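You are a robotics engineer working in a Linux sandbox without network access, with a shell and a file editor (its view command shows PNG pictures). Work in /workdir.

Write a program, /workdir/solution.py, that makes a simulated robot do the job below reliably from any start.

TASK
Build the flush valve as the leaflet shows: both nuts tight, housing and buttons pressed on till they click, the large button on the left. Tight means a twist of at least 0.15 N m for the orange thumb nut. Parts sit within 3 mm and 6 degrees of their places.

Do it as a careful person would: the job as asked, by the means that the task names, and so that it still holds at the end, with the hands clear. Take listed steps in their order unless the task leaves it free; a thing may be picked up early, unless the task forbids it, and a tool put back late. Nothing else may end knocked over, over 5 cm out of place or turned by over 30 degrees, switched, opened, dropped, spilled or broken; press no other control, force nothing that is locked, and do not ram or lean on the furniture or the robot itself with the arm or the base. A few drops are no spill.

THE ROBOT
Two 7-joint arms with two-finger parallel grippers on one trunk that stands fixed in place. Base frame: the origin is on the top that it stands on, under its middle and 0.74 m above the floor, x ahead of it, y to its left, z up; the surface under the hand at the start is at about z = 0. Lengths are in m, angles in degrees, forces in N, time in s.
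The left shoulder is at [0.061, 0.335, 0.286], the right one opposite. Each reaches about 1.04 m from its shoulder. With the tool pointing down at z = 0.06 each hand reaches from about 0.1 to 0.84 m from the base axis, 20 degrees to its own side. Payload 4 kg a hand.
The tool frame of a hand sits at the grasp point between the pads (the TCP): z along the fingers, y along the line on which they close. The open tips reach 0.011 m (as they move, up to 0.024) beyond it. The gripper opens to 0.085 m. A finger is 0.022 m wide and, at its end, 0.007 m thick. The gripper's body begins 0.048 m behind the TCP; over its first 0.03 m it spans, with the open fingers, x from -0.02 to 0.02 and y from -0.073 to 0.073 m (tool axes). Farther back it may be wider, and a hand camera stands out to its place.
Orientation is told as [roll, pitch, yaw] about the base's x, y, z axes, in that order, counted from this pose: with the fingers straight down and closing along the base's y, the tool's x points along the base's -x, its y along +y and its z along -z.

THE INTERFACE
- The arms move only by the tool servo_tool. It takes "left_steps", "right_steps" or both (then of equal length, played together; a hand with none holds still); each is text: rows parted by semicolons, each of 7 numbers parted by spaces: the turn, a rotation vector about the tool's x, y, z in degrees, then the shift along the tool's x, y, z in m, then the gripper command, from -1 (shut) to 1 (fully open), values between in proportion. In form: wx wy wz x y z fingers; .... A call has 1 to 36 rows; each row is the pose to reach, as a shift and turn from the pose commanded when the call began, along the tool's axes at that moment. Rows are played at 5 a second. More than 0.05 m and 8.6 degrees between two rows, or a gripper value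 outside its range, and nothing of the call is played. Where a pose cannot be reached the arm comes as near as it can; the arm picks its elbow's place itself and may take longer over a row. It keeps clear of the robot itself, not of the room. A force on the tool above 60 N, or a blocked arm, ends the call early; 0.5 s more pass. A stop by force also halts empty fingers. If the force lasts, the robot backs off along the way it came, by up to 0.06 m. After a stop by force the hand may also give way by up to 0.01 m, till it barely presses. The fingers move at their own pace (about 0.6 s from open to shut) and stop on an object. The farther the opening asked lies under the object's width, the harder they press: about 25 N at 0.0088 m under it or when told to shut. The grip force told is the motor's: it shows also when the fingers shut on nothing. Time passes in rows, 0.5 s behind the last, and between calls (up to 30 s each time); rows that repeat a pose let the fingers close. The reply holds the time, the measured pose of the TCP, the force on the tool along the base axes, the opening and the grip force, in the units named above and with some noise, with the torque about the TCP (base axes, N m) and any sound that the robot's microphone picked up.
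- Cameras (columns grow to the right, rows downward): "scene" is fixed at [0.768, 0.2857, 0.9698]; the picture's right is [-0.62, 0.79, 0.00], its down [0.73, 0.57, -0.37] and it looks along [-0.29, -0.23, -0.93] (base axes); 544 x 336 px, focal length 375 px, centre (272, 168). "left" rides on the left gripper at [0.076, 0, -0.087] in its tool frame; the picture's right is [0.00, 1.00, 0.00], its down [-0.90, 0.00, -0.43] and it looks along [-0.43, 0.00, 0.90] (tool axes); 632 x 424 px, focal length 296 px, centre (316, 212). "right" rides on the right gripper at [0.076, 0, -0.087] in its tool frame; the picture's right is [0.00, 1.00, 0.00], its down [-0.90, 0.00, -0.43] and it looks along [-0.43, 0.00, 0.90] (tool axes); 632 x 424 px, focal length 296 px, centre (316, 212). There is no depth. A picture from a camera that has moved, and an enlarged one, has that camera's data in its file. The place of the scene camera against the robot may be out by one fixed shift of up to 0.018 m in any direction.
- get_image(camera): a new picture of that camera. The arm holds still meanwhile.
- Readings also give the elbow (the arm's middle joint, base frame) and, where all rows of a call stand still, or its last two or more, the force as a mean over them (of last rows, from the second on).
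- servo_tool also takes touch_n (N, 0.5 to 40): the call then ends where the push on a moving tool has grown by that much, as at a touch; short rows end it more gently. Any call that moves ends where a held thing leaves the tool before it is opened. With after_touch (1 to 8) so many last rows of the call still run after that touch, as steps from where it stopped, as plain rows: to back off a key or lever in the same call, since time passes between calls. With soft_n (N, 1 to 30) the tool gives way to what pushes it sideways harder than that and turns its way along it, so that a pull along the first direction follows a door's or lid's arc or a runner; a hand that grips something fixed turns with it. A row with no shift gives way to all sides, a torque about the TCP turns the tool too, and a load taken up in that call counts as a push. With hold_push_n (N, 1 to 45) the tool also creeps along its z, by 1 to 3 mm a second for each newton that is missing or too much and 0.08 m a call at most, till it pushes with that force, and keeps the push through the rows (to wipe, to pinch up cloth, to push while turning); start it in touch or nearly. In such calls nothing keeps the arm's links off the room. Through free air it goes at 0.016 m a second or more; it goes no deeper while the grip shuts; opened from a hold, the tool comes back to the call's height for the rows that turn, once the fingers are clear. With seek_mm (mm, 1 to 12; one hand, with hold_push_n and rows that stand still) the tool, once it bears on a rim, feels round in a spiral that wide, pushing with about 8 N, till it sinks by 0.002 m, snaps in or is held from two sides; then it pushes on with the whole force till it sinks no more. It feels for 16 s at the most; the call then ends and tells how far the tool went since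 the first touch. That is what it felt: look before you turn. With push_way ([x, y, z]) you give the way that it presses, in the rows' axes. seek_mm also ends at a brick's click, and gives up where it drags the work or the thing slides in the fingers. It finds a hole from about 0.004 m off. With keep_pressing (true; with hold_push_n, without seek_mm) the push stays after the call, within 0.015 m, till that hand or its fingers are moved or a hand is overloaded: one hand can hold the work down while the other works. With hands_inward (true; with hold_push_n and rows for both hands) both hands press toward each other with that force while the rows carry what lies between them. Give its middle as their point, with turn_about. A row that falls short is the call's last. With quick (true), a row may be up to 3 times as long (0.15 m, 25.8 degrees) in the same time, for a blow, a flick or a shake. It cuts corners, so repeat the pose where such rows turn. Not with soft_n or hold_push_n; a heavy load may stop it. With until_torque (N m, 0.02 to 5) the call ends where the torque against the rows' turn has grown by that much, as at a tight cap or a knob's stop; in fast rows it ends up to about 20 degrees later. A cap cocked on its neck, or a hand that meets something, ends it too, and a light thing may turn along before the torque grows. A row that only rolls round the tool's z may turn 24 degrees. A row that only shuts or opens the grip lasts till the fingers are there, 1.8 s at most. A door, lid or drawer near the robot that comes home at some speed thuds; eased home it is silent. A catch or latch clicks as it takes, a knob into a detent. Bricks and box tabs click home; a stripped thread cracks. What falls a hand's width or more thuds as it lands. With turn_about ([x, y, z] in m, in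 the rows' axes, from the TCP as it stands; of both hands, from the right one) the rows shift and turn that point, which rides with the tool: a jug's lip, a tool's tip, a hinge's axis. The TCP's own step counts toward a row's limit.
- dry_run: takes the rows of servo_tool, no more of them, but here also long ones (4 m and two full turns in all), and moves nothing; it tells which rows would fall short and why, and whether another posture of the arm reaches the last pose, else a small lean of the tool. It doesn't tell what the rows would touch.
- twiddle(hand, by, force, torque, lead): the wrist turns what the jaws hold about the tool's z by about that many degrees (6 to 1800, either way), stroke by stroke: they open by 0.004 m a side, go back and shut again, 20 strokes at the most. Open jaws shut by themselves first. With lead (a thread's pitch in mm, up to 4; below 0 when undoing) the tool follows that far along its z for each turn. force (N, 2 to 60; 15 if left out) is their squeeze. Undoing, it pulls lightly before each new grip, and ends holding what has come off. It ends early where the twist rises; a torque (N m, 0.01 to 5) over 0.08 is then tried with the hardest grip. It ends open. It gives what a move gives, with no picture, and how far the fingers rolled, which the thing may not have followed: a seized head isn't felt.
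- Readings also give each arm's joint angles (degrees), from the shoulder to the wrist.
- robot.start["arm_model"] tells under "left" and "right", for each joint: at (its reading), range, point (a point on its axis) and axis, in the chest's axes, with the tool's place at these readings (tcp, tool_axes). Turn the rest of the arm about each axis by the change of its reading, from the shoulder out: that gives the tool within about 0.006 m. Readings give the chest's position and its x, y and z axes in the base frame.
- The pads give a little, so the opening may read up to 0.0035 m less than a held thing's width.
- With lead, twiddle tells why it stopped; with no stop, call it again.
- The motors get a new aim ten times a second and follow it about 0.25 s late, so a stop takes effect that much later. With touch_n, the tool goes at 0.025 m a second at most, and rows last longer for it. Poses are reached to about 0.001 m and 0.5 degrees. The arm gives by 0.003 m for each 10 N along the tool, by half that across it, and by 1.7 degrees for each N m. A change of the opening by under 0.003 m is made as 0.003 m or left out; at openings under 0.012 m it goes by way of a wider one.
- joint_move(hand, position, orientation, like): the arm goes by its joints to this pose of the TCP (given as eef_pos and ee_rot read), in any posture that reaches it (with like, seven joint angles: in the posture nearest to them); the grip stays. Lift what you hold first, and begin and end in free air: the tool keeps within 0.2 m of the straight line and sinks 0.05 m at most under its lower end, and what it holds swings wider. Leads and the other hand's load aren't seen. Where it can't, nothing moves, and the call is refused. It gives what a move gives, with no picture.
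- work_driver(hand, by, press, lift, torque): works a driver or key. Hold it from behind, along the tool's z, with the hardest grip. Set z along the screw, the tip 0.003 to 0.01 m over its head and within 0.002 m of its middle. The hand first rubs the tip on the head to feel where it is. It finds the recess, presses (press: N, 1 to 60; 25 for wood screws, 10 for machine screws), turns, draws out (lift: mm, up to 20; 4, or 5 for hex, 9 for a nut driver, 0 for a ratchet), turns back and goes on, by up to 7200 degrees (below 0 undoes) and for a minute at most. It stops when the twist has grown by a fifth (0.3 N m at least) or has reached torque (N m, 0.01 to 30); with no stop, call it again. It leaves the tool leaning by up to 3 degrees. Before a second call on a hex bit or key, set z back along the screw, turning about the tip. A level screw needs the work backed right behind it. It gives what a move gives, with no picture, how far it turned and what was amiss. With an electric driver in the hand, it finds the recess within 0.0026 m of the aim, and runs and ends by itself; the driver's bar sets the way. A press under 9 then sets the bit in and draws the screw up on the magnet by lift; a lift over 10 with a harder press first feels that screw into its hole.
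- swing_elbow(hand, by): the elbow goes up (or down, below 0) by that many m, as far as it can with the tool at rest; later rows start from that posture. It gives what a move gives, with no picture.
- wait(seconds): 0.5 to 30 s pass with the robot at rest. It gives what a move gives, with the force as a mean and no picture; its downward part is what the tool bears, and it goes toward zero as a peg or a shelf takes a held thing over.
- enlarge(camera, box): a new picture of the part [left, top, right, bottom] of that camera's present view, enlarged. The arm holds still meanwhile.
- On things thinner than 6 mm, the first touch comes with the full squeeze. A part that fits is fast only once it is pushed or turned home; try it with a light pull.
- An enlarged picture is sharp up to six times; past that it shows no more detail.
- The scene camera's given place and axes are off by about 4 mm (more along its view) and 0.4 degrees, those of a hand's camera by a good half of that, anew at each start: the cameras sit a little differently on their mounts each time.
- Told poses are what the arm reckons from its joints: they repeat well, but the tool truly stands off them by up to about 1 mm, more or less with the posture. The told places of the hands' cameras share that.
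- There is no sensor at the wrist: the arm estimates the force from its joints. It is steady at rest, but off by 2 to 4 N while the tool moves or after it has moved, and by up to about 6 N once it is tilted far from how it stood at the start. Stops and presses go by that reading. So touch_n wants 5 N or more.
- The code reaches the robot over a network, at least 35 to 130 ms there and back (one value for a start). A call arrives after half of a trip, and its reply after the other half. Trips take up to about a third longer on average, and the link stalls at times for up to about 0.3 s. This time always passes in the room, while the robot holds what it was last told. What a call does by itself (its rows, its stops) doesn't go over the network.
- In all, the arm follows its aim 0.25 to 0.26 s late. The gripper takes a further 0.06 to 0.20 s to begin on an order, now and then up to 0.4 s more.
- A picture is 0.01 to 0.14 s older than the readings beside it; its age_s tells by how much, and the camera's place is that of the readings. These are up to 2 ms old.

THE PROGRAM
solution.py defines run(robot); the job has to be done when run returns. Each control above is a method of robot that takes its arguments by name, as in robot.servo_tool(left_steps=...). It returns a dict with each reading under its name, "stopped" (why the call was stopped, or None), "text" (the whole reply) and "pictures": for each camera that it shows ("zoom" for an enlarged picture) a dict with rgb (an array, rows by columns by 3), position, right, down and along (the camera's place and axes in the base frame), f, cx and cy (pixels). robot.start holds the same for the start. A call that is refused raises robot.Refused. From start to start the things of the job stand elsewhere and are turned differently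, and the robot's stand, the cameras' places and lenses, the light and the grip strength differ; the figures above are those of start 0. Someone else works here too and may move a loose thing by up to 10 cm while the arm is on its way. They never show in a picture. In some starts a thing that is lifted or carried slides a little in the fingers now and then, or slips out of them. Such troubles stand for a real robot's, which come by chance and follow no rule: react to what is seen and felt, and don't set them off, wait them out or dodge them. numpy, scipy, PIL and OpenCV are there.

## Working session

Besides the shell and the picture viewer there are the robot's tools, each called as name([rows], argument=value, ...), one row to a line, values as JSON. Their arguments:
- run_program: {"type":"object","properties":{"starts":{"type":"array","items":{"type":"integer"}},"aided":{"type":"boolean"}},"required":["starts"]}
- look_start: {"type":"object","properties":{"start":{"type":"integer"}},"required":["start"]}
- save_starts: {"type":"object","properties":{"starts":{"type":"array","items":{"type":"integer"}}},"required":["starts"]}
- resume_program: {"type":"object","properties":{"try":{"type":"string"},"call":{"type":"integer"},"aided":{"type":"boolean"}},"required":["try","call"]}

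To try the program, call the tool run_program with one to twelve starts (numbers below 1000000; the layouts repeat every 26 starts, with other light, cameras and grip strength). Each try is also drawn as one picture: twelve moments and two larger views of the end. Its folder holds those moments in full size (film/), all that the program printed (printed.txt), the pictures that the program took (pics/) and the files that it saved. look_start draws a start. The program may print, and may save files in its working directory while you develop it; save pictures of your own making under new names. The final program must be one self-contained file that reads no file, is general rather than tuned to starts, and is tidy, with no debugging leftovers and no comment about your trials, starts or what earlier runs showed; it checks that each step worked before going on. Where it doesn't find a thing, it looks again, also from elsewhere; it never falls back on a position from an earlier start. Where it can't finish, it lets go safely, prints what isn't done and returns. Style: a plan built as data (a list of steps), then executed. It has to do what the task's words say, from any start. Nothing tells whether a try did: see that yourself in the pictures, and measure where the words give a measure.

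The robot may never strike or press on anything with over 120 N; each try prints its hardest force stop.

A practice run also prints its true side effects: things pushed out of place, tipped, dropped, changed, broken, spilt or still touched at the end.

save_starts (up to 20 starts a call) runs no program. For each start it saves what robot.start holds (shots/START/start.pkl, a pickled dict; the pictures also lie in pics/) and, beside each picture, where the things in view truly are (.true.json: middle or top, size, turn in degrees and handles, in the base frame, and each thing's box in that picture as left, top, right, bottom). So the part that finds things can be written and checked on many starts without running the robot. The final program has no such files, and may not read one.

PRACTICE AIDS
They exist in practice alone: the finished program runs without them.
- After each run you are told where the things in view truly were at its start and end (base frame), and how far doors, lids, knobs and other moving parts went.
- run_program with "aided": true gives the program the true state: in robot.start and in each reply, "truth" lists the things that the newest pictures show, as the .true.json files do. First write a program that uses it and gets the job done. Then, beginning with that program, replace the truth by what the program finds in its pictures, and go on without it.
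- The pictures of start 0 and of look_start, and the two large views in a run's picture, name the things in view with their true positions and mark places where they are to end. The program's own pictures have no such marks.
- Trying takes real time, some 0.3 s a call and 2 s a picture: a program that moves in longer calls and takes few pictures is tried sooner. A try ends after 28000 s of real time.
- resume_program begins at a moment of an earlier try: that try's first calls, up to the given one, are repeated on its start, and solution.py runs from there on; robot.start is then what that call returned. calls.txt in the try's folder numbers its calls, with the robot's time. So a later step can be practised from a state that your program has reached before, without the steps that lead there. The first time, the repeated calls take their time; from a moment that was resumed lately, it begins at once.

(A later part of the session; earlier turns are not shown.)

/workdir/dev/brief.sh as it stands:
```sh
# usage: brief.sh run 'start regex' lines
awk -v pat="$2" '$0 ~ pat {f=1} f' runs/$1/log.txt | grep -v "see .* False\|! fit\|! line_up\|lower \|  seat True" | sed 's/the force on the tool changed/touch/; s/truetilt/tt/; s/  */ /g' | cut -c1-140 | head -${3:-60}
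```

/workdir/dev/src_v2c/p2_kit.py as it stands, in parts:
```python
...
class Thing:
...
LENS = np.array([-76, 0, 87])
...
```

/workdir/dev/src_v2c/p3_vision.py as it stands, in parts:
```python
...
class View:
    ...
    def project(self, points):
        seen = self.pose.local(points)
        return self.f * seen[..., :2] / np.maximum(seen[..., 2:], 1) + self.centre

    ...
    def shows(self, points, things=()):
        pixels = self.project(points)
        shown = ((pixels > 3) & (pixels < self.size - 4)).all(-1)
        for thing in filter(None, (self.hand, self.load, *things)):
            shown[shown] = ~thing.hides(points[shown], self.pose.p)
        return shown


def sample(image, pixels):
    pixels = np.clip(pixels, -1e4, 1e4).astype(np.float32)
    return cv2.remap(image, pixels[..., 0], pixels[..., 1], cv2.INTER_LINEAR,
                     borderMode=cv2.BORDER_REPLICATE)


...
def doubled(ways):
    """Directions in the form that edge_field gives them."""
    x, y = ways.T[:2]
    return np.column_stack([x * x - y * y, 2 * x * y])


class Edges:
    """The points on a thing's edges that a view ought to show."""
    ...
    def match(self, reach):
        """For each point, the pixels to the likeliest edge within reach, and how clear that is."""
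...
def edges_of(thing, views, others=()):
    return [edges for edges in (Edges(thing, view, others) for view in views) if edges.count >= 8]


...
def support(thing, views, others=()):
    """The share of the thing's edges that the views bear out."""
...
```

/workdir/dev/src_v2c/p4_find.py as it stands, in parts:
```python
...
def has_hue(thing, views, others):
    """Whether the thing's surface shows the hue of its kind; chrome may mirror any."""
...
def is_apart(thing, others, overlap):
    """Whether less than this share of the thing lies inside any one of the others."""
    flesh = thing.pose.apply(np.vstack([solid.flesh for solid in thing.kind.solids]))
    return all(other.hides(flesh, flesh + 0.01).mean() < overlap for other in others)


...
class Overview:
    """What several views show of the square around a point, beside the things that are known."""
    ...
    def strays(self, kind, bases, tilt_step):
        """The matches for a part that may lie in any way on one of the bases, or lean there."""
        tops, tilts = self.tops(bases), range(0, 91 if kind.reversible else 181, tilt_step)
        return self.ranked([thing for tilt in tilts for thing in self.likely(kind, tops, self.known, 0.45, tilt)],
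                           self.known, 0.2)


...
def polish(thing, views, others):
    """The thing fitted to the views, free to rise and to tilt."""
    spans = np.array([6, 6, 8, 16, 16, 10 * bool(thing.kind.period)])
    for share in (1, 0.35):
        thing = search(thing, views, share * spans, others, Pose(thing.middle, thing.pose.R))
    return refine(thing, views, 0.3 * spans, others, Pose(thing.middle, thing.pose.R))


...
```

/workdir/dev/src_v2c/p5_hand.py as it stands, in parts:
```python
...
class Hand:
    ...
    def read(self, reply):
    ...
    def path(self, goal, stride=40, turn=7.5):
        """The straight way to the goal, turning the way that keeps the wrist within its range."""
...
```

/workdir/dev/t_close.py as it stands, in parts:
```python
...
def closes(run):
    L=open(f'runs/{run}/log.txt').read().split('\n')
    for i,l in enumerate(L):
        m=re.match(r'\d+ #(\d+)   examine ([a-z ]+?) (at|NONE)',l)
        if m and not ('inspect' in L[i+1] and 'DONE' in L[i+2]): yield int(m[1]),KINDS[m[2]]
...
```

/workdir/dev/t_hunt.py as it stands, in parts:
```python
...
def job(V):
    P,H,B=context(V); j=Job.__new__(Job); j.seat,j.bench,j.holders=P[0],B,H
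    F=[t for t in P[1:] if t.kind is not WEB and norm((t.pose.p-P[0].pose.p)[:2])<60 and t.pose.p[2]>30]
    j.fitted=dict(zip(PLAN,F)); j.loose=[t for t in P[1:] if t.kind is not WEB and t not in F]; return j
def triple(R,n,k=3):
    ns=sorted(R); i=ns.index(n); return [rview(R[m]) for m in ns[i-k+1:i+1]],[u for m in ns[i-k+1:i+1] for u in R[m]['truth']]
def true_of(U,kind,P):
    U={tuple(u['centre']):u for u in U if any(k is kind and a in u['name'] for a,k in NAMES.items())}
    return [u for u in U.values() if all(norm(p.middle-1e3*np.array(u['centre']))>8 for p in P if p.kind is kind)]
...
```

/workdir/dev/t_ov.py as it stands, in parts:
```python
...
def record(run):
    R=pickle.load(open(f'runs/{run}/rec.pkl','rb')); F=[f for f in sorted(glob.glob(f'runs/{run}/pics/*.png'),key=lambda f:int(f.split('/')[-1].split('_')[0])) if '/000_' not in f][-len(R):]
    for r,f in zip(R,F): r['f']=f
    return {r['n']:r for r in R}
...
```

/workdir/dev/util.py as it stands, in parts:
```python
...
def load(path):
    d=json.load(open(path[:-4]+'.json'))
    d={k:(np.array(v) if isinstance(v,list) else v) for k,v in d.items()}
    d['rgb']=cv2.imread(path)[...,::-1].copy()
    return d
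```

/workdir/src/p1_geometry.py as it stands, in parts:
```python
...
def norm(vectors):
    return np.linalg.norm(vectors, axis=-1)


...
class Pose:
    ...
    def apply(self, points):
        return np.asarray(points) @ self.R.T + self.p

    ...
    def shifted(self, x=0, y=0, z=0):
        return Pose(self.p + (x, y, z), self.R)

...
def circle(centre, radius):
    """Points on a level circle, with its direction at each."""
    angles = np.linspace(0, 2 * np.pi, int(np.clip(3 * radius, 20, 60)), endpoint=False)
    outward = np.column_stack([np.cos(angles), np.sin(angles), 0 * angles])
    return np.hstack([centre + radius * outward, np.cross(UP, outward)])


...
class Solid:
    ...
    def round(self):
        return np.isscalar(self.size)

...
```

```bash
cd /workdir && sh dev/brief.sh 030_start93 "DROP small button" 70 | grep -v "see .*0\.[345]. at"; echo;  sh dev/brief.sh 030_start89 "DROP button housing|held thing left" 200 | grep -v "see .*0\.[345]. at" | grep -A60 "grip button housing" | head -90
```

```text
1052 #448 DROP small button [374.9 251.8 204.5]
1059 #456 best small button 0.52
1059 #456 examine small button at [391.4 276.6 20.5] tilt 90.5 err [ 2.2 -1.1 1.4] tt 90 for [375.5 251.2 21. ]
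1059 #457 chose [381.5 252.8 40.6] yaw 242 tilt 50 lean 42 gap 18.6
1078 #462 see small button True 0.68 at [388.8 276.7 20.5] tilt 90.5 err [ 0.2 -1.2 1.4] tt 90
1081 #464 servo_tool 10 [379.5 252.9 40.4] F [0.2 2.9 2. ] 
1081 #465 see small button True 0.76 at [388.9 277.1 20.5] tilt 90.5 err [ 0.2 -0.8 1.4] tt 90
1083 #466 grip small button yaw -115 [ -1.9 2.9 -33.4]
1085 #468 load small button moved [-0. 0.3 -0.1] 41.6 true [ 1.4 0.9 -2.4] 90 w 16.8
1099 #474 servo_tool 6 [370.2 110.1 37.1] F [2.6 1.7 2.9] touch 
1104 #477 LAID at [369.9 154.8 265. ]
1111 #483 see small button True 0.66 at [372.5 88. 10. ] tilt 0.0 err [0.5 0. 0. ] tt 180
1111 #483 best small button 0.66
1111 #483 examine small button at [372.6 88.1 11.1] tilt 0.4 err [0.6 0. 1.1] tt 180 for [370.5 89.3 21.8]
1111 #483 chose [372.6 88. 44.6] yaw 187 tilt 0 lean 0 gap 16.9
1128 #485 see small button True 0.79 at [372.7 88.1 10. ] tilt 0.0 err [0.7 0.1 0. ] tt 180
1131 #488 see small button True 0.85 at [372.3 87.6 10. ] tilt 0.0 err [ 0.3 -0.4 0. ] tt 180
1134 #490 servo_tool 10 [372.8 87.6 44.4] F [3.2 1.7 1.3] 
1134 #491 see small button True 0.77 at [372.4 87.8 10. ] tilt 0.0 err [ 0.4 -0.2 0. ] tt 180
1136 #492 grip small button yaw -172 [ 0.2 -0.3 -34.3]
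1137 #494 load small button moved [-0.1 -0. 0.2] 0.1 true [0. 0.3 0.1] 180 w 16.8
1145 #500 load small button moved [0.2 0.4 0.8] 0.2 true [ 0.5 -0.5 -0.2] 180 w 16.8
1146 #501 lined yaw -90 [461.3 -18.5] off [-0. 0.5]
1147 #502 servo_tool 7 [460.7 -18. 229.1] F [2.6 0.9 3.9] 
1148 #503 servo_tool 16 [460.8 -18. 229. ] F [ 0.3 2.8 14.2] 
1150 #504 servo_tool 22 [460.8 -18. 228.9] F [-1.2 4.1 20.4] 
1151 #505 servo_tool 24 [461.3 -18.3 228.1] F [-1.9 4.3 22.2] 
1152 #506 servo_tool 28 [461.2 -18.3 226.3] F [-2.2 2.7 23. ] 
1161 #515 best small button 0.75
1161 #515 inspect small button [ 0.1 -0.1 0.8 0.8 -0.2 0. ]
1161 #515 chose [461.6 -18.4 230.3] yaw 262 tilt 0 lean 0 gap 4.8
1168 #517 see small button True 0.85 at [461.7 -18.5 195.8] tilt 0.0 err [0.7 0.5 0.8] tt 180
1169 #519 see small button True 0.70 at [461.5 -18. 195.8] tilt 0.0 err [0.5 1. 0.8] tt 180
1172 #521 servo_tool 10 [461.3 -18. 229.9] F [-0.2 0.3 -0.5] 
1172 #522 see small button True 0.75 at [461.4 -18.1 195.8] tilt 0.0 err [0.4 0.9 0.8] tt 180
1174 #523 grip small button yaw -97 [ 0.2 0.2 -34.4]
1174 #524 servo_tool 16 [461.5 -17.9 230. ] F [-3.9 3.7 15.5] 
1176 #525 servo_tool 22 [461.6 -18.2 228.4] F [-5.8 4.4 19.2] 
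1177 #526 servo_tool 24 [461.6 -18.5 226.4] F [-5.7 5.3 22.4] 
1178 #527 servo_tool 28 [461.6 -18.5 226.4] F [-5.3 4.9 26.5] 
1188 #536 best small button 0.76
1188 #536 inspect small button [ 0.1 -0.7 0.5 0.1 -0. 0. ]
1188 #536 chose [462.1 -18.4 230.1] yaw 90 tilt 0 lean 0 gap 4.5
1193 #538 see small button True 0.91 at [461.9 -18.6 195.5] tilt 0.0 err [-0.1 0.4 0.5] tt 180
1195 #540 see small button True 0.76 at [462.2 -18.6 195.5] tilt 0.0 err [0.2 0.4 0.5] tt 180
1197 #542 servo_tool 10 [462. -18.8 229.6] F [0.4 0.5 0.6] 
1197 #543 see small button True 0.72 at [461.8 -18.3 195.5] tilt 0.0 err [-0.2 0.7 0.5] tt 180
1199 #544 grip small button yaw 90 [ 0.4 -0.1 -34.5]
1200 #545 servo_tool 16 [461.7 -19. 229.6] F [-1.5 2.9 12.5] 
1202 #546 servo_tool 22 [461.6 -19.1 229.2] F [-2.2 4.5 20.4] 
1202 #547 servo_tool 24 [461.8 -19.4 228. ] F [-4.5 5.3 21. ] 
1204 #548 servo_tool 28 [461.7 -19.6 226.3] F [-4.4 3. 24.7] 
1214 #557 best small button 0.77
1214 #557 inspect small button [-0.3 -1. 0.4 0.1 0.4 0. ]
1214 #557 chose [462.3 -18.7 230. ] yaw 90 tilt 0 lean 0 gap 4.4
1222 #559 see small button True 0.94 at [462.4 -19. 195.4] tilt 0.0 err [0.4 0. 0.4] tt 180
1223 #561 see small button True 0.74 at [462.4 -18.5 195.4] tilt 0.0 err [0.4 0.5 0.4] tt 180
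1226 #563 servo_tool 10 [462.4 -18.3 229.4] F [1.1 1.6 0.8] 
1226 #564 see small button True 0.74 at [462.3 -18.5 195.4] tilt 0.0 err [0.3 0.5 0.4] tt 180
1227 #565 grip small button yaw 90 [ -0. -0.2 -34.3]
1228 #566 servo_tool 16 [461.9 -18.6 229. ] F [-2.3 4.4 13.5] 
1229 #567 servo_tool 22 [461.9 -18.7 228.8] F [-3.4 5.9 19.9] 
1230 #568 servo_tool 24 [461.9 -19.1 227.2] F [-2.8 5.9 20.8] 
1231 #569 servo_tool 28 [461.7 -19.2 226.5] F [-3.7 4.7 26.1] 
1242 #578 best small button 0.79
1242 #578 inspect small button [-0.4 -1.3 0.4 -0.2 0. 0. ]
1242 #578 chose [462.6 -18.9 230. ] yaw 90 tilt 0 lean 0 gap 4.4
1248 #580 see small button True 0.88 at [462.3 -19.1 195.4] tilt 0.0 err [ 0.3 -0.1 0.4] tt 180

994 #394 grip button housing yaw -90 [ 0. 0.6 -31.8]
996 #396 load button housing moved [ 0.5 0.1 -0.1] 0.0 true [ 0. -0.3 0. ] 0 w 45.6
999 #398 servo_tool [431.5 -33.9 241.7] F [-1. -0.8 2.1] {'heard': 'thud'} 
999 #398 DROP button housing [431.5 -33.9 241.7]
1007 #405 best button housing None
1007 #405 best button housing 0.51
1007 #405 examine button housing at [338.3 49.4 38.1] tilt 178.1 err [-0.1 0.6 0.1] tt 180 for [459.1 -32. 188. ]
1007 #405 inspect button housing [ 78.8 122.5 -135.9 31.5 176.9 2.9]
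1007 #406 chose [341.1 57.9 35.2] yaw 69 tilt 48 lean 132 gap 9.2
1039 #408 see button housing True 0.71 at [338.4 50.4 38.1] tilt 178.1 err [0. 1.5 0.1] tt 180
1043 #411 see button housing True 0.66 at [339.4 50.5 38.1] tilt 178.1 err [1. 1.7 0.1] tt 180
1046 #413 servo_tool 10 [341.9 58.4 35.4] F [-0.8 0.9 0.8] 
1046 #414 see button housing True 0.71 at [339.5 49.8 38.1] tilt 178.1 err [1.1 1. 0.1] tt 180
1048 #415 grip button housing yaw 66 [-7.8 -1.6 -4.9]
1050 #416 servo_tool [357.7 90.5 67.1] F [-1.2 2. 0.8] the held thing left the tool; 
1063 #425 see button housing True 0.62 at [344.8 65.3 38. ] tilt 180.0 err [0.8 1.3 0. ] tt 180
1094 #431 best button housing 0.59
1094 #431 examine button housing at [343.6 64.4 38.7] tilt 179.7 err [-0.4 0.4 0.7] tt 180 for [344.8 65.3 24. ]
1094 #431 HUNTED button housing at [343.6 64.4 38.7] tilt 179.7 err [-0.4 0.4 0.7] tt 180
1094 #432 chose [346.6 72.7 34.4] yaw 70 tilt 48 lean 132 gap 11.6
1126 #434 see button housing True 0.67 at [344.7 64.9 38.7] tilt 179.7 err [0.6 1. 0.7] tt 180
1130 #437 see button housing True 0.68 at [345.3 65.5 38.7] tilt 179.7 err [1.2 1.6 0.7] tt 180
1134 #439 servo_tool 10 [347.7 73.5 34.5] F [-0.2 -0.3 0.5] 
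1134 #440 see button housing True 0.73 at [344.5 64.8 38.7] tilt 179.7 err [0.5 0.9 0.7] tt 180
1136 #441 grip button housing yaw 70 [-9.4 -0.2 -3.9]
1138 #443 load button housing moved [ 0.5 -0.3 -0.9] 132.0 true [-0.1 0.6 -1.7] 180 w 45.9
1152 #450 servo_tool 6 [549.3 181.4 50.7] F [-1.6 0. 1.5] touch 
1157 #453 LAID at [549.3 135.6 265.2]
1164 #459 see button housing True 0.63 at [549.1 178.1 40. ] tilt 90.0 err [ 0.2 0.1 -0. ] tt 90
1164 #459 best button housing 0.65
1164 #459 examine button housing at [549.1 178. 41. ] tilt 89.5 err [0.1 0. 1.1] tt 90 for [549.6 191.9 41.2]
1164 #459 chose [549.2 202.9 53.1] yaw 270 tilt 1 lean 90 gap 16.8
1187 #461 see button housing True 0.79 at [549.1 177.1 41. ] tilt 89.5 err [ 0.2 -0.9 1.1] tt 90
1190 #464 see button housing True 0.74 at [548.6 177.4 41. ] tilt 89.5 err [-0.3 -0.6 1.1] tt 90
1194 #466 servo_tool 10 [548.1 202.6 53.1] F [-0.3 -0.5 1.2] 
1196 #468 grip button housing yaw -90 [ 25.4 0.7 -11.5]
1197 #470 load button housing moved [ 0.3 -0. -1.3] 90.4 true [ 0.2 -0.5 -1.7] 90 w 45.9
1206 #476 servo_tool 6 [430.4 127.3 53.1] F [-0.3 0.8 0.9] touch 
1210 #479 LAID at [429.4 128.7 265.3]
1216 #485 see button housing True 0.66 at [322.7 97.7 50. ] tilt 120.0 err [-95.2 -19.3 3. ] tt 90
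1216 #485 best button housing 0.68
1216 #485 examine button housing at [323.9 97.7 51.4] tilt 118.9 err [-93.8 -19.3 4.6] tt 90 for [430.3 115.7 40.2]
1216 #486 chose [343.1 97.6 50.8] yaw 180 tilt 13 lean 132 gap 16.5
1248 #488 ! take_hold Setback('the button housing is not where it was')
1285 #500 best button housing 0.63
1285 #500 examine button housing at [262.5 35. 17.6] tilt 101.8 err [-153.8 -82.2 -25.2] tt 90 for [279.6 34. 23. ]
1285 #500 HUNTED button housing at [262.5 35. 17.6] tilt 101.8 err [-153.8 -82.2 -25.2] tt 90
1285 #500 ! choose_grip Setback('no way of holding the part is in reach')
1285 #500 ! take_hold Setback('no way of holding the part is in reach')
1315 #507 best button housing None
1315 #507 examine button housing NONE for [276.2 34.8 14.8]
1349 #513 see button housing True 0.64 at [429.8 102.9 40. ] tilt 90.0 err [-0.3 -0.1 -0. ] tt 90
```

```bash
cd /workdir && python3 - <<'E'
import cv2,numpy as np,pickle,glob,os
def pics(run):
    R=pickle.load(open(f'runs/{run}/rec.pkl','rb'))
    P=sorted(f for f in glob.glob(f'runs/{run}/pics/*.png') if not os.path.basename(f).startswith('000'))
    return {r['n']:p for r,p in zip(R,P)}
P=pics('030_start93'); ns=[n for n in P if 435<n<495]; print(ns)
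sel=[440,443,465,485,488,491]
sel=[min(ns,key=lambda n:abs(n-s)) for s in sel]; print(sel)
ims=[cv2.resize(cv2.imread(P[n]),(632,424)) for n in sel]
cv2.imwrite('pics/m.png',np.vstack([np.hstack(ims[:3]),np.hstack(ims[3:])]))
P=pics('030_start89'); ns=[n for n in P if 479<n<501]; print(ns)
ims=[cv2.resize(cv2.imread(P[n]),(632,424)) for n in ns[:3]+ns[-3:]]
cv2.imwrite('pics/m2.png',np.vstack([np.hstack(ims[:3]),np.hstack(ims[3:])]))
E
```

```text
[436, 438, 441, 444, 447, 452, 454, 456, 459, 462, 465, 468, 479, 481, 483, 485, 488, 491, 494]
[441, 444, 465, 485, 488, 491]
[481, 483, 485, 488, 490, 492, 494, 496, 498, 500]
```

View /workdir/pics/m.png

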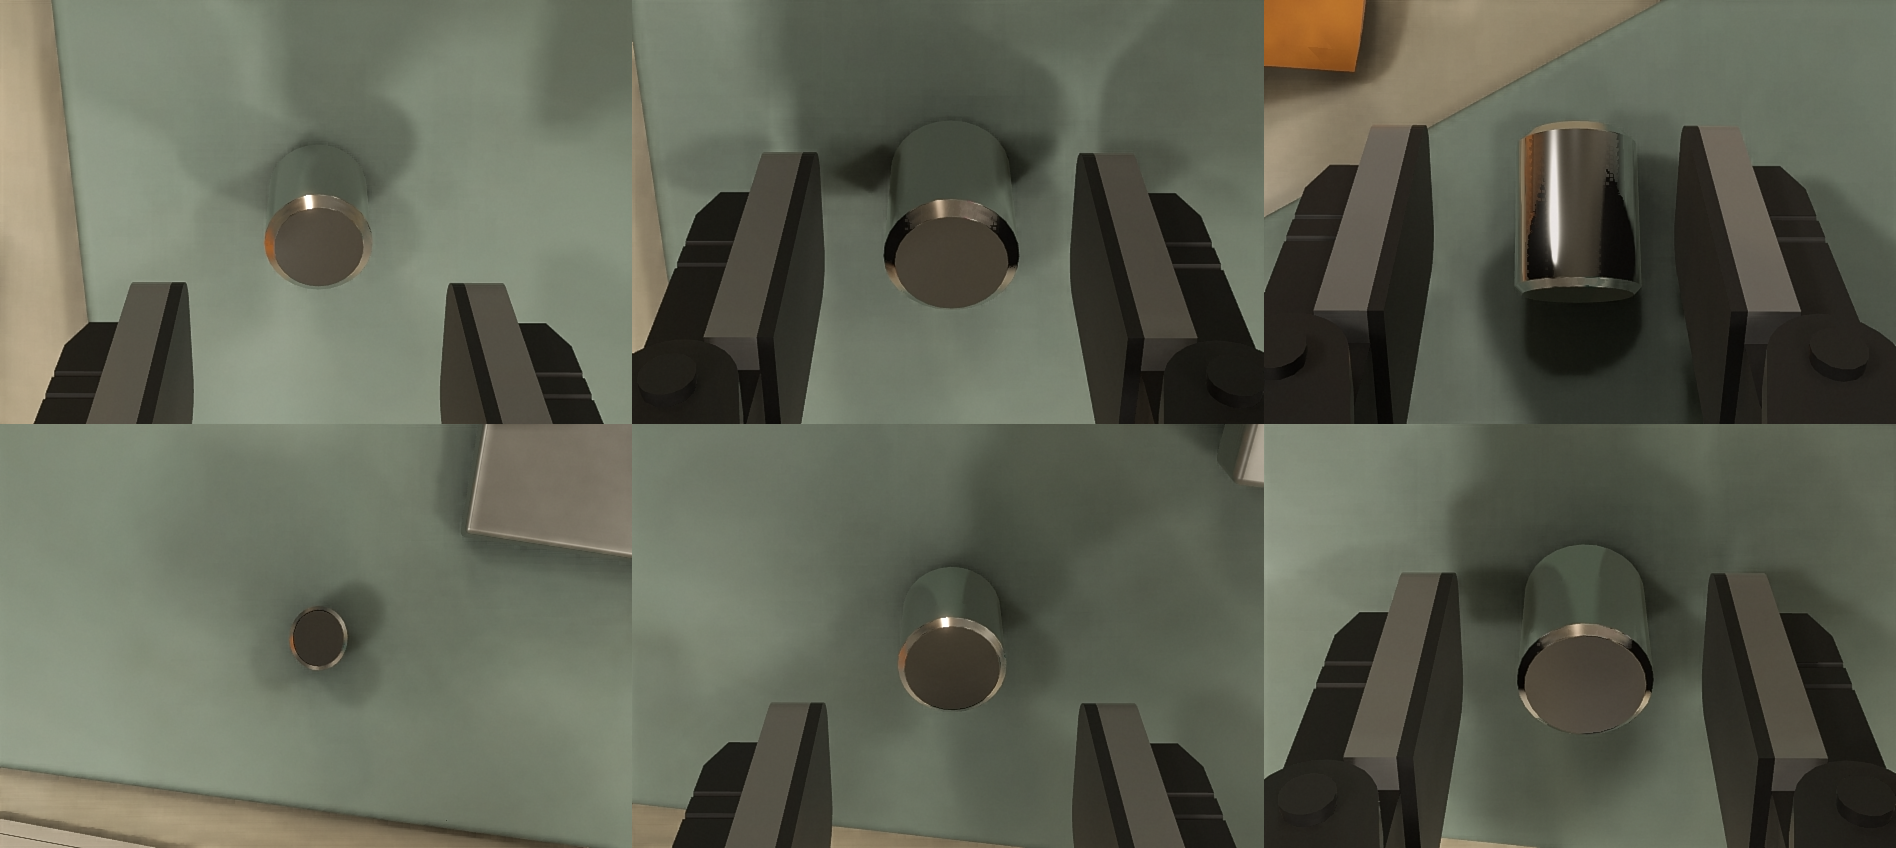

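View /workdir/pics/m2.png

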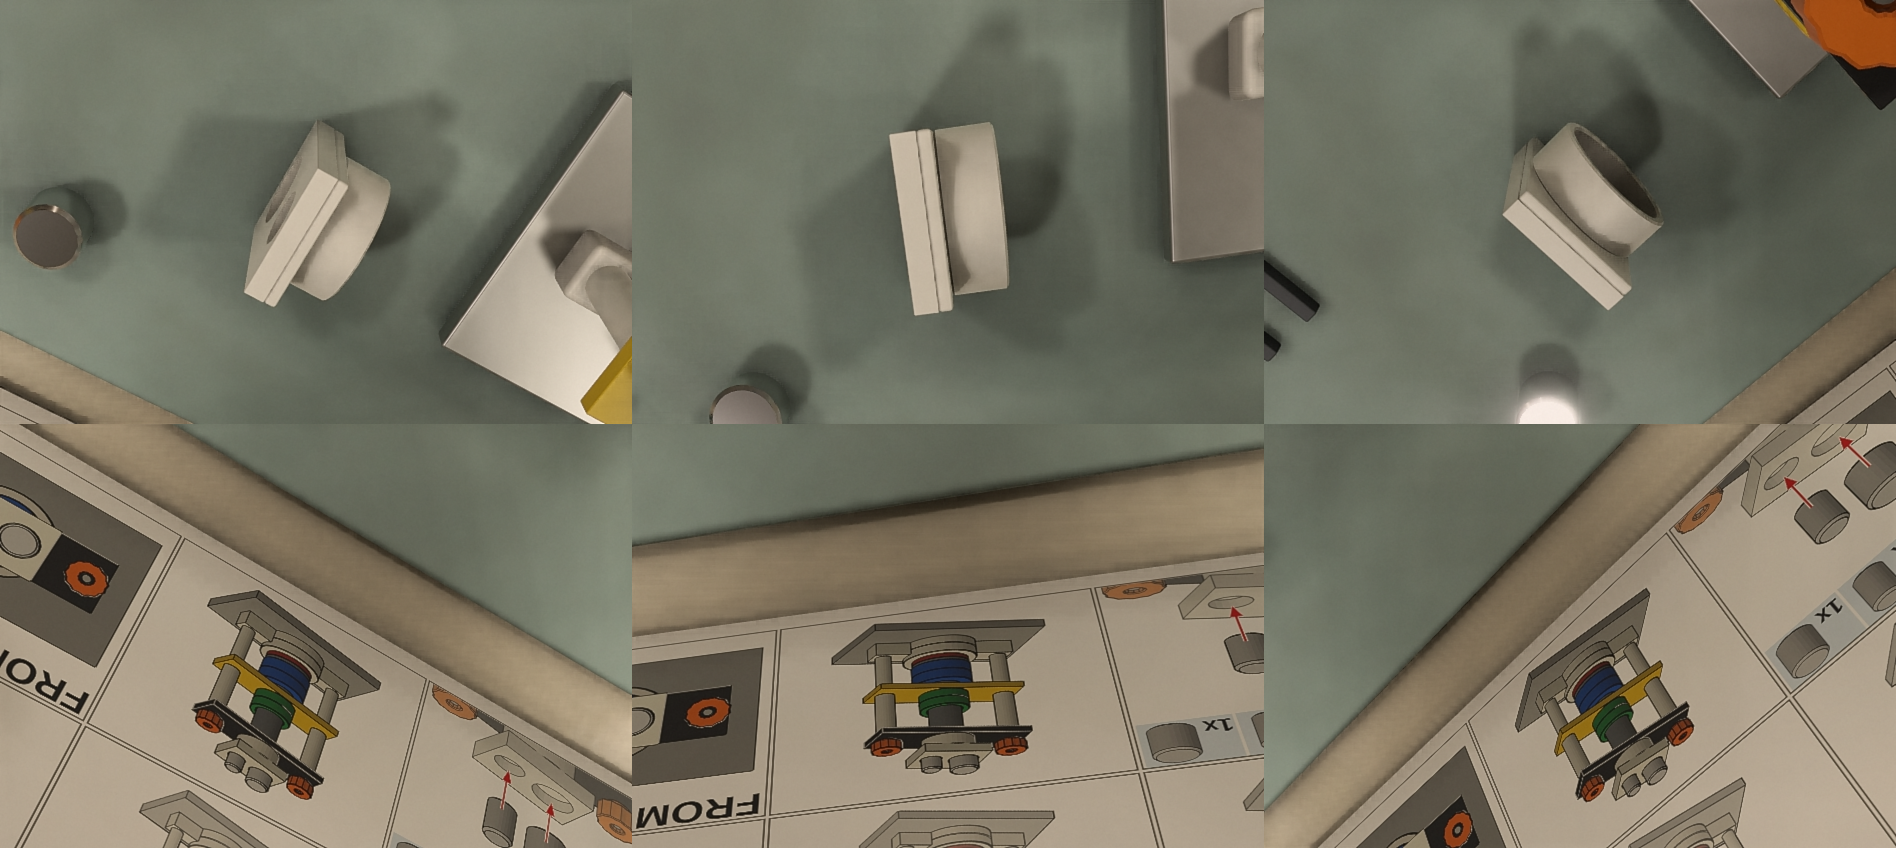

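```bash
cd /workdir && python3 - <<'E'
import pickle,glob,numpy as np
for f in sorted(glob.glob('shots/*/start.pkl'))[:30:4]:
    s=pickle.load(open(f,'rb')); print(s['chest position'], s['chest axes'])
print([k for k in s])
E
cat dev/t_hunt.py; cat dev/t_close.py
```

```text
[0.0001, -0.0001, 0.2858] [[1.0, -0.0002, 0.0], [0.0002, 1.0, 0.0], [0.0, 0.0, 1.0]]
[-0.0, -0.0001, 0.2859] [[1.0, -0.0002, 0.0], [0.0002, 1.0, 0.0], [0.0, 0.0, 1.0]]
[0.0, 0.0001, 0.286] [[1.0, -0.0002, 0.0], [0.0002, 1.0, 0.0], [0.0, 0.0, 1.0]]
[0.0002, -0.0001, 0.2859] [[1.0, 0.0, 0.0], [0.0, 1.0, 0.0], [0.0, 0.0, 1.0]]
[0.0, -0.0002, 0.2859] [[1.0, -0.0002, 0.0], [0.0002, 1.0, 0.0], [0.0, 0.0, 1.0]]
[-0.0, -0.0002, 0.2859] [[1.0, 0.0, 0.0], [0.0, 1.0, 0.0], [0.0, 0.0, 1.0]]
[0.0002, 0.0001, 0.286] [[1.0, -0.0002, 0.0], [0.0002, 1.0, 0.0], [0.0, 0.0, 1.0]]
['stopped', 'text', 'time', 'left_eef_pos', 'left_ee_rot', 'left_wrist_force', 'left_wrist_torque', 'left_grip_width', 'left_grasp_force', 'left_joint angles', 'left_elbow', 'right_eef_pos', 'right_ee_rot', 'right_wrist_force', 'right_wrist_torque', 'right_grip_width', 'right_grasp_force', 'right_joint angles', 'right_elbow', 'chest position', 'chest axes', 'pictures', 'arm_model']
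exec(open('dev/t_ov.py').read())
import re
def context(V):
    T=V[0].things; P=[t for t in T if t.kind.name!='holder']
    if not any(t.kind is WEB for t in P): P.append(Thing(WEB,T[0].pose))
    return P,[t for t in T if t.kind.name=='holder'],Thing(BENCH,T[0].pose.at_height(0))
for f in ('p5_hand','p6_plan','p7_job'): exec(open(f'src/{f}.py').read())
def job(V):
    P,H,B=context(V); j=Job.__new__(Job); j.seat,j.bench,j.holders=P[0],B,H
    F=[t for t in P[1:] if t.kind is not WEB and norm((t.pose.p-P[0].pose.p)[:2])<60 and t.pose.p[2]>30]
    j.fitted=dict(zip(PLAN,F)); j.loose=[t for t in P[1:] if t.kind is not WEB and t not in F]; return j
def triple(R,n,k=3):
    ns=sorted(R); i=ns.index(n); return [rview(R[m]) for m in ns[i-k+1:i+1]],[u for m in ns[i-k+1:i+1] for u in R[m]['truth']]
def true_of(U,kind,P):
    U={tuple(u['centre']):u for u in U if any(k is kind and a in u['name'] for a,k in NAMES.items())}
    return [u for u in U.values() if all(norm(p.middle-1e3*np.array(u['centre']))>8 for p in P if p.kind is kind)]
def hunt(run,n,kind,place=None):
    R=record(run); V,U=triple(R,n); P,H,B=context(V); U=true_of(U,kind,P)
    place=V[1].pose.p-(30,0,0); t0=time.time(); O=Overview(V,place,P+H+[B])
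    out=[O.strays(kind,bases,45) for bases in ([B],P+H)]
    def d(s): return min([norm(s.middle-1e3*np.array(u['centre'])) for u in U],default=999)
    inside=[u for u in U if abs(1e3*np.array(u['centre'])-place)[:2].max()<220]
    print(run,n,kind.name,f'{time.time()-t0:.0f}s',[(*map(int,np.round(1e3*np.array(u['centre']))),u['tilt']) for u in inside][:1],' || '.join(' '.join(f"{'*'*int(d(s)<12)}{support(s,V,P):.2f}@{s.pose.tilt:.0f}" for s in S[:4]) for S in out),flush=True)
    return V,out
def hunts(run):
    R=record(run); ns=sorted(R); L=open(f'runs/{run}/log.txt').read().split('\n')
    for i in range(2,len(ns)):
        if ns[i]>34 and all('zoom' not in R[k]['f'] for k in ns[i-2:i+1]) and all(abs(R[k]['pose'][0][2]-300)<4 for k in ns[i-2:i+1]) and (not abs(R[ns[i-3]]['pose'][0][2]-300)<4 or any(f'#{ns[i]} ' in l for l in L)):
            l=next((l for l in L if f'#{ns[i]} ' in l and ' see ' in l),None)
            if l: yield ns[i],KINDS[re.search(r'see (.*) (True|False)',l).group(1)]
if __name__=='__main__':
    for a in sys.argv[1:]:
        if ',' in a: r,n,k=a.split(','); hunt(r,int(n),KINDS[k])
        else:
            for n,k in list(hunts(a))[:9]: hunt(a,n,k)
exec(open('dev/t_hunt.py').read().split("if __name__")[0])
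def closes(run):
    L=open(f'runs/{run}/log.txt').read().split('\n')
    for i,l in enumerate(L):
        m=re.match(r'\d+ #(\d+)   examine ([a-z ]+?) (at|NONE)',l)
        if m and not ('inspect' in L[i+1] and 'DONE' in L[i+2]): yield int(m[1]),KINDS[m[2]]
def close(run,n,kind,R=None,show=False):
    R=R or record(run); V,U=triple(R,n); P,H,B=context(V); U=true_of(U,kind,P)
    aim=V[1].hand.pose.apply(LENS+(20,0,0)); t0=time.time()
    S=Overview(V,aim,P+H+[B],120).strays(kind,P+H+[B],30)
    fit=job(V).best_fit(S[:4],V) if S else None; sc=support(fit,V,P) if fit else 0
    near=[u for u in U if norm((1e3*np.array(u['centre'])-aim)[:2])<50]
    err=min([norm(fit.middle-1e3*np.array(u['centre'])) for u in U],default=999) if fit else 999
    print(run[-2:],n,kind.name,f'{time.time()-t0:.0f}s',[(*map(int,np.round(1e3*np.array(u['centre']))),u['tilt']) for u in near][:1],' '.join(f'{support(s,V,P):.2f}@{s.pose.tilt:.0f}' for s in S[:3]),f'-> {sc:.2f}',fit and f'{fit.middle.round()} @{fit.pose.tilt:.0f} err {err:.1f}',flush=True)
    return V,fit,S
if __name__=='__main__':
    for a in sys.argv[1:]:
        if ',' in a: r,n,k=a.split(','); close(r,int(n),KINDS[k])
        else:
            R=record(a)
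            for n,k in list(closes(a))[:14]: close(a,n,k,R)
```

```bash
cd /workdir && cat > dev/t_chance.py <<'E'
exec(open('dev/t_close.py').read().rsplit("if __name__",1)[0])
def chance(f,V,P):
    return np.mean([support(Thing(f.kind,f.pose.shifted(*s)),V,P) for s in ((3,1,0),(-1,3,0),(-3,-1,0),(1,-3,0))])
for a in sys.argv[1:]:
    R=record(a)
    for n,kind in list(closes(a))[:12]:
        V,U=triple(R,n); j=job(V); U=true_of(U,kind,j.valve+j.loose)
        aim=V[1].hand.pose.apply(LENS+(20,0,0))
        S=Overview(V,aim,j.things,120).strays(kind,j.things,30); out=[]
        for s in S[:4]:
            f=polish(s,V,j.bodies); sc=support(f,V,j.bodies)
            if sc>.5 and is_apart(f,[j.bench,*j.valve],.06) and is_apart(f,j.loose,.45) and len(edges_of(f,V,j.bodies))>1 and has_hue(f,V,j.bodies):
                err=min([norm(f.middle-1e3*np.array(u['centre'])) for u in U],default=999)
                out.append(f"{'*' if err<3 else '~' if err<12 else ' '}{sc:.2f}/{chance(f,V,j.bodies):.2f}/v{np.mean([v.shows(f.hull) for v in V]):.1f}@{f.pose.tilt:.0f}")
        print(a[-2:],n,kind.name[:14].ljust(14),'T' if any(norm((1e3*np.array(u['centre'])-aim)[:2])<90 for u in U) else '-',*out,flush=True)
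E
(OMP_NUM_THREADS=1 timeout 570 python3 dev/t_chance.py 030_start89 030_start93 030_start86 > /tmp/a.txt 2>&1 &  OMP_NUM_THREADS=1 timeout 570 python3 dev/t_chance.py 030_start90 030_start91 030_start88 > /tmp/b.txt 2>&1; wait); cat /tmp/a.txt /tmp/b.txt
```

```text
89 146 guide bridge   T *0.76/0.19/v1.0@5 *0.78/0.19/v1.0@4
89 318 thumb nut      T *0.81/0.23/v0.7@2 ~0.61/0.20/v0.7@15 *0.55/0.15/v0.7@166
89 405 button housing -
89 431 button housing T *0.59/0.35/v1.0@180 *0.53/0.37/v1.0@173
89 459 button housing T *0.65/0.35/v1.0@89
89 485 button housing T  0.70/0.27/v0.4@119 *0.54/0.38/v1.0@89
89 500 button housing -
89 507 button housing -
89 519 button housing T *0.69/0.36/v1.0@89
89 540 button housing T  0.67/0.28/v0.4@119 ~0.66/0.34/v1.0@90
89 568 button housing T *0.77/0.27/v1.0@8 *0.76/0.27/v1.0@8
93 323 thumb nut      T *0.79/0.17/v1.0@2 *0.58/0.14/v1.0@177 *0.79/0.18/v1.0@3 *0.58/0.14/v1.0@176
93 407 large button   T *0.74/0.29/v1.0@0 *0.74/0.30/v1.0@1
93 456 small button   T *0.55/0.29/v1.0@90
93 483 small button   T *0.66/0.25/v1.0@0 *0.62/0.26/v1.0@8
86 105 large float    T *0.94/0.25/v0.8@1 ~0.69/0.25/v0.8@6
86 273 top bridge     -
86 285 top bridge     T *0.70/0.26/v1.0@22
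86 304 top bridge     T *0.73/0.26/v1.0@22
86 323 top bridge     T *0.65/0.27/v1.0@22 *0.65/0.27/v1.0@22
86 340 top bridge     T *0.64/0.26/v1.0@22
90 199 spacer sleeve  T *0.77/0.15/v1.0@1 ~0.52/0.17/v1.0@13
90 226 spacer sleeve  T *0.79/0.14/v1.0@0
90 305 top bridge     T *0.78/0.29/v1.0@11 *0.78/0.29/v1.0@11
90 358 thumb nut      T
90 370 thumb nut      T *0.79/0.24/v1.0@91
90 396 thumb nut      T ~0.63/0.19/v1.0@89 *0.79/0.22/v1.0@91 *0.54/0.30/v1.0@82
90 447 thumb nut      T *0.76/0.20/v1.0@4 *0.54/0.15/v1.0@178 *0.74/0.19/v1.0@4
90 509 thumb nut      T *0.73/0.17/v1.0@4 ~0.53/0.12/v1.0@176 *0.71/0.17/v1.0@4 *0.54/0.12/v1.0@176
90 563 button housing T
90 575 button housing T *0.92/0.18/v1.0@1 *0.92/0.18/v1.0@1
90 592 button housing T *0.92/0.17/v1.0@1 *0.92/0.18/v1.0@1
90 620 button housing T *0.95/0.18/v1.0@0 *0.95/0.18/v1.0@0
91 109 large float    T *0.84/0.21/v1.0@1 *0.84/0.21/v1.0@1
91 165 guide bridge   T *0.92/0.15/v1.0@8 *0.92/0.15/v1.0@8
91 249 spacer sleeve  T *0.90/0.31/v1.0@91 *0.78/0.30/v1.0@85
91 276 spacer sleeve  T *0.78/0.15/v1.0@0
91 385 thumb nut      - *0.83/0.32/v0.5@179 *0.73/0.30/v0.5@162  0.55/0.26/v0.5@35
91 418 thumb nut      T ~0.62/0.17/v1.0@92 *0.51/0.25/v1.0@81
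91 445 thumb nut      T *0.82/0.23/v1.0@91 *0.56/0.26/v1.0@81 *0.82/0.23/v1.0@91
91 475 thumb nut      T *0.77/0.17/v1.0@3 ~0.53/0.13/v1.0@176 *0.75/0.17/v1.0@3 ~0.54/0.13/v1.0@176
91 529 thumb nut      -
91 542 thumb nut      T *0.77/0.24/v1.0@180 ~0.72/0.25/v1.0@5 *0.78/0.25/v1.0@178 ~0.72/0.25/v1.0@6
91 565 thumb nut      T *0.77/0.24/v1.0@180 ~0.73/0.23/v1.0@1 *0.77/0.24/v1.0@179
91 590 thumb nut      T *0.80/0.24/v1.0@178 ~0.74/0.25/v1.0@5 *0.79/0.24/v1.0@179 ~0.75/0.25/v1.0@5
88 286 thumb nut      - *0.80/0.33/v0.7@179 *0.73/0.31/v0.7@162 *0.68/0.28/v0.7@18
88 327 thumb nut      T ~0.66/0.25/v1.0@90 *0.54/0.30/v1.0@83 *0.84/0.32/v1.0@90
```

```bash
cd /workdir && cat > dev/t_show.py <<'E'
exec(open('dev/t_close.py').read().rsplit("if __name__",1)[0])
def overlay(f,V,P,k=3):
    out=[]
    for v in V:
        e=Edges(f,v,P); px=v.project(e.points); off,_=e.match(0.5)
        clear=(sample(v.field,(px+off[:,None]*e.across)[None])[0]*doubled(e.across)).sum(1)*(abs(off)<np.hypot(.8,.5*e.scale))
        c=v.project(f.middle); h=110; x0,y0=int(c[0]-h),int(c[1]-h)
        M=np.float32([[k,0,-k*x0+(k-1)/2],[0,k,-k*y0+(k-1)/2]])
        im=cv2.warpAffine(np.uint8(v.rgb[...,::-1]).copy(),M,(2*h*k,2*h*k),flags=cv2.INTER_CUBIC)
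        for p,cl in zip(px,clear): cv2.circle(im,tuple(np.rint(M@[*p,1]).astype(int)),2,(0,255,0) if cl>.6 else (0,200,255) if cl>.3 else (0,0,255),-1)
        out.append(im)
    return np.hstack(out)
if __name__=='__main__':
    rows=[]
    for a in sys.argv[1:]:
        r,n,k=a.split(','); kind=KINDS[k]; R=record(r); V,U=triple(R,int(n)); j=job(V); U=true_of(U,kind,j.valve+j.loose)
        aim=V[1].hand.pose.apply(LENS+(20,0,0))
        S=Overview(V,aim,j.things,120).strays(kind,j.things,30)
        F=[polish(s,V,j.bodies) for s in S[:4] if min(norm(s.middle-1e3*np.array(u['centre'])) for u in U)<15]
        f=max(F,key=lambda f:support(f,V,j.bodies)); print(a,support(f,V,j.bodies),f.middle,f.pose.R.round(2).tolist(),U[0])
        rows.append(overlay(f,V,j.bodies))
    cv2.imwrite('pics/m.png',np.vstack(rows))
E
OMP_NUM_THREADS=1 python3 dev/t_show.py "030_start89,485,button housing" "030_start89,431,button housing" | cut -c1-420
```

```text
030_start89,485,button housing 0.5394367503459349 [429.9  117.1   38.18] [[0.01, -1.0, -0.0], [0.01, -0.0, 1.0], [-1.0, -0.01, 0.01]] {'name': 'white button housing', 'centre': [0.43, 0.117, 0.04], 'size': [0.06, 0.046, 0.028], 'yaw': -90.0, 'tilt': 90, 'foot_top_z': [0.01, 0.07]}
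030_start89,431,button housing 0.5854085388414113 [343.58  64.42  24.73] [[0.34, 0.94, -0.0], [0.94, -0.34, 0.01], [0.0, -0.0, -1.0]] {'name': 'white button housing', 'centre': [0.344, 0.064, 0.024], 'size': [0.06, 0.046, 0.028], 'yaw': 70.0, 'tilt': 180, 'foot_top_z': [0.01, 0.038]}
```

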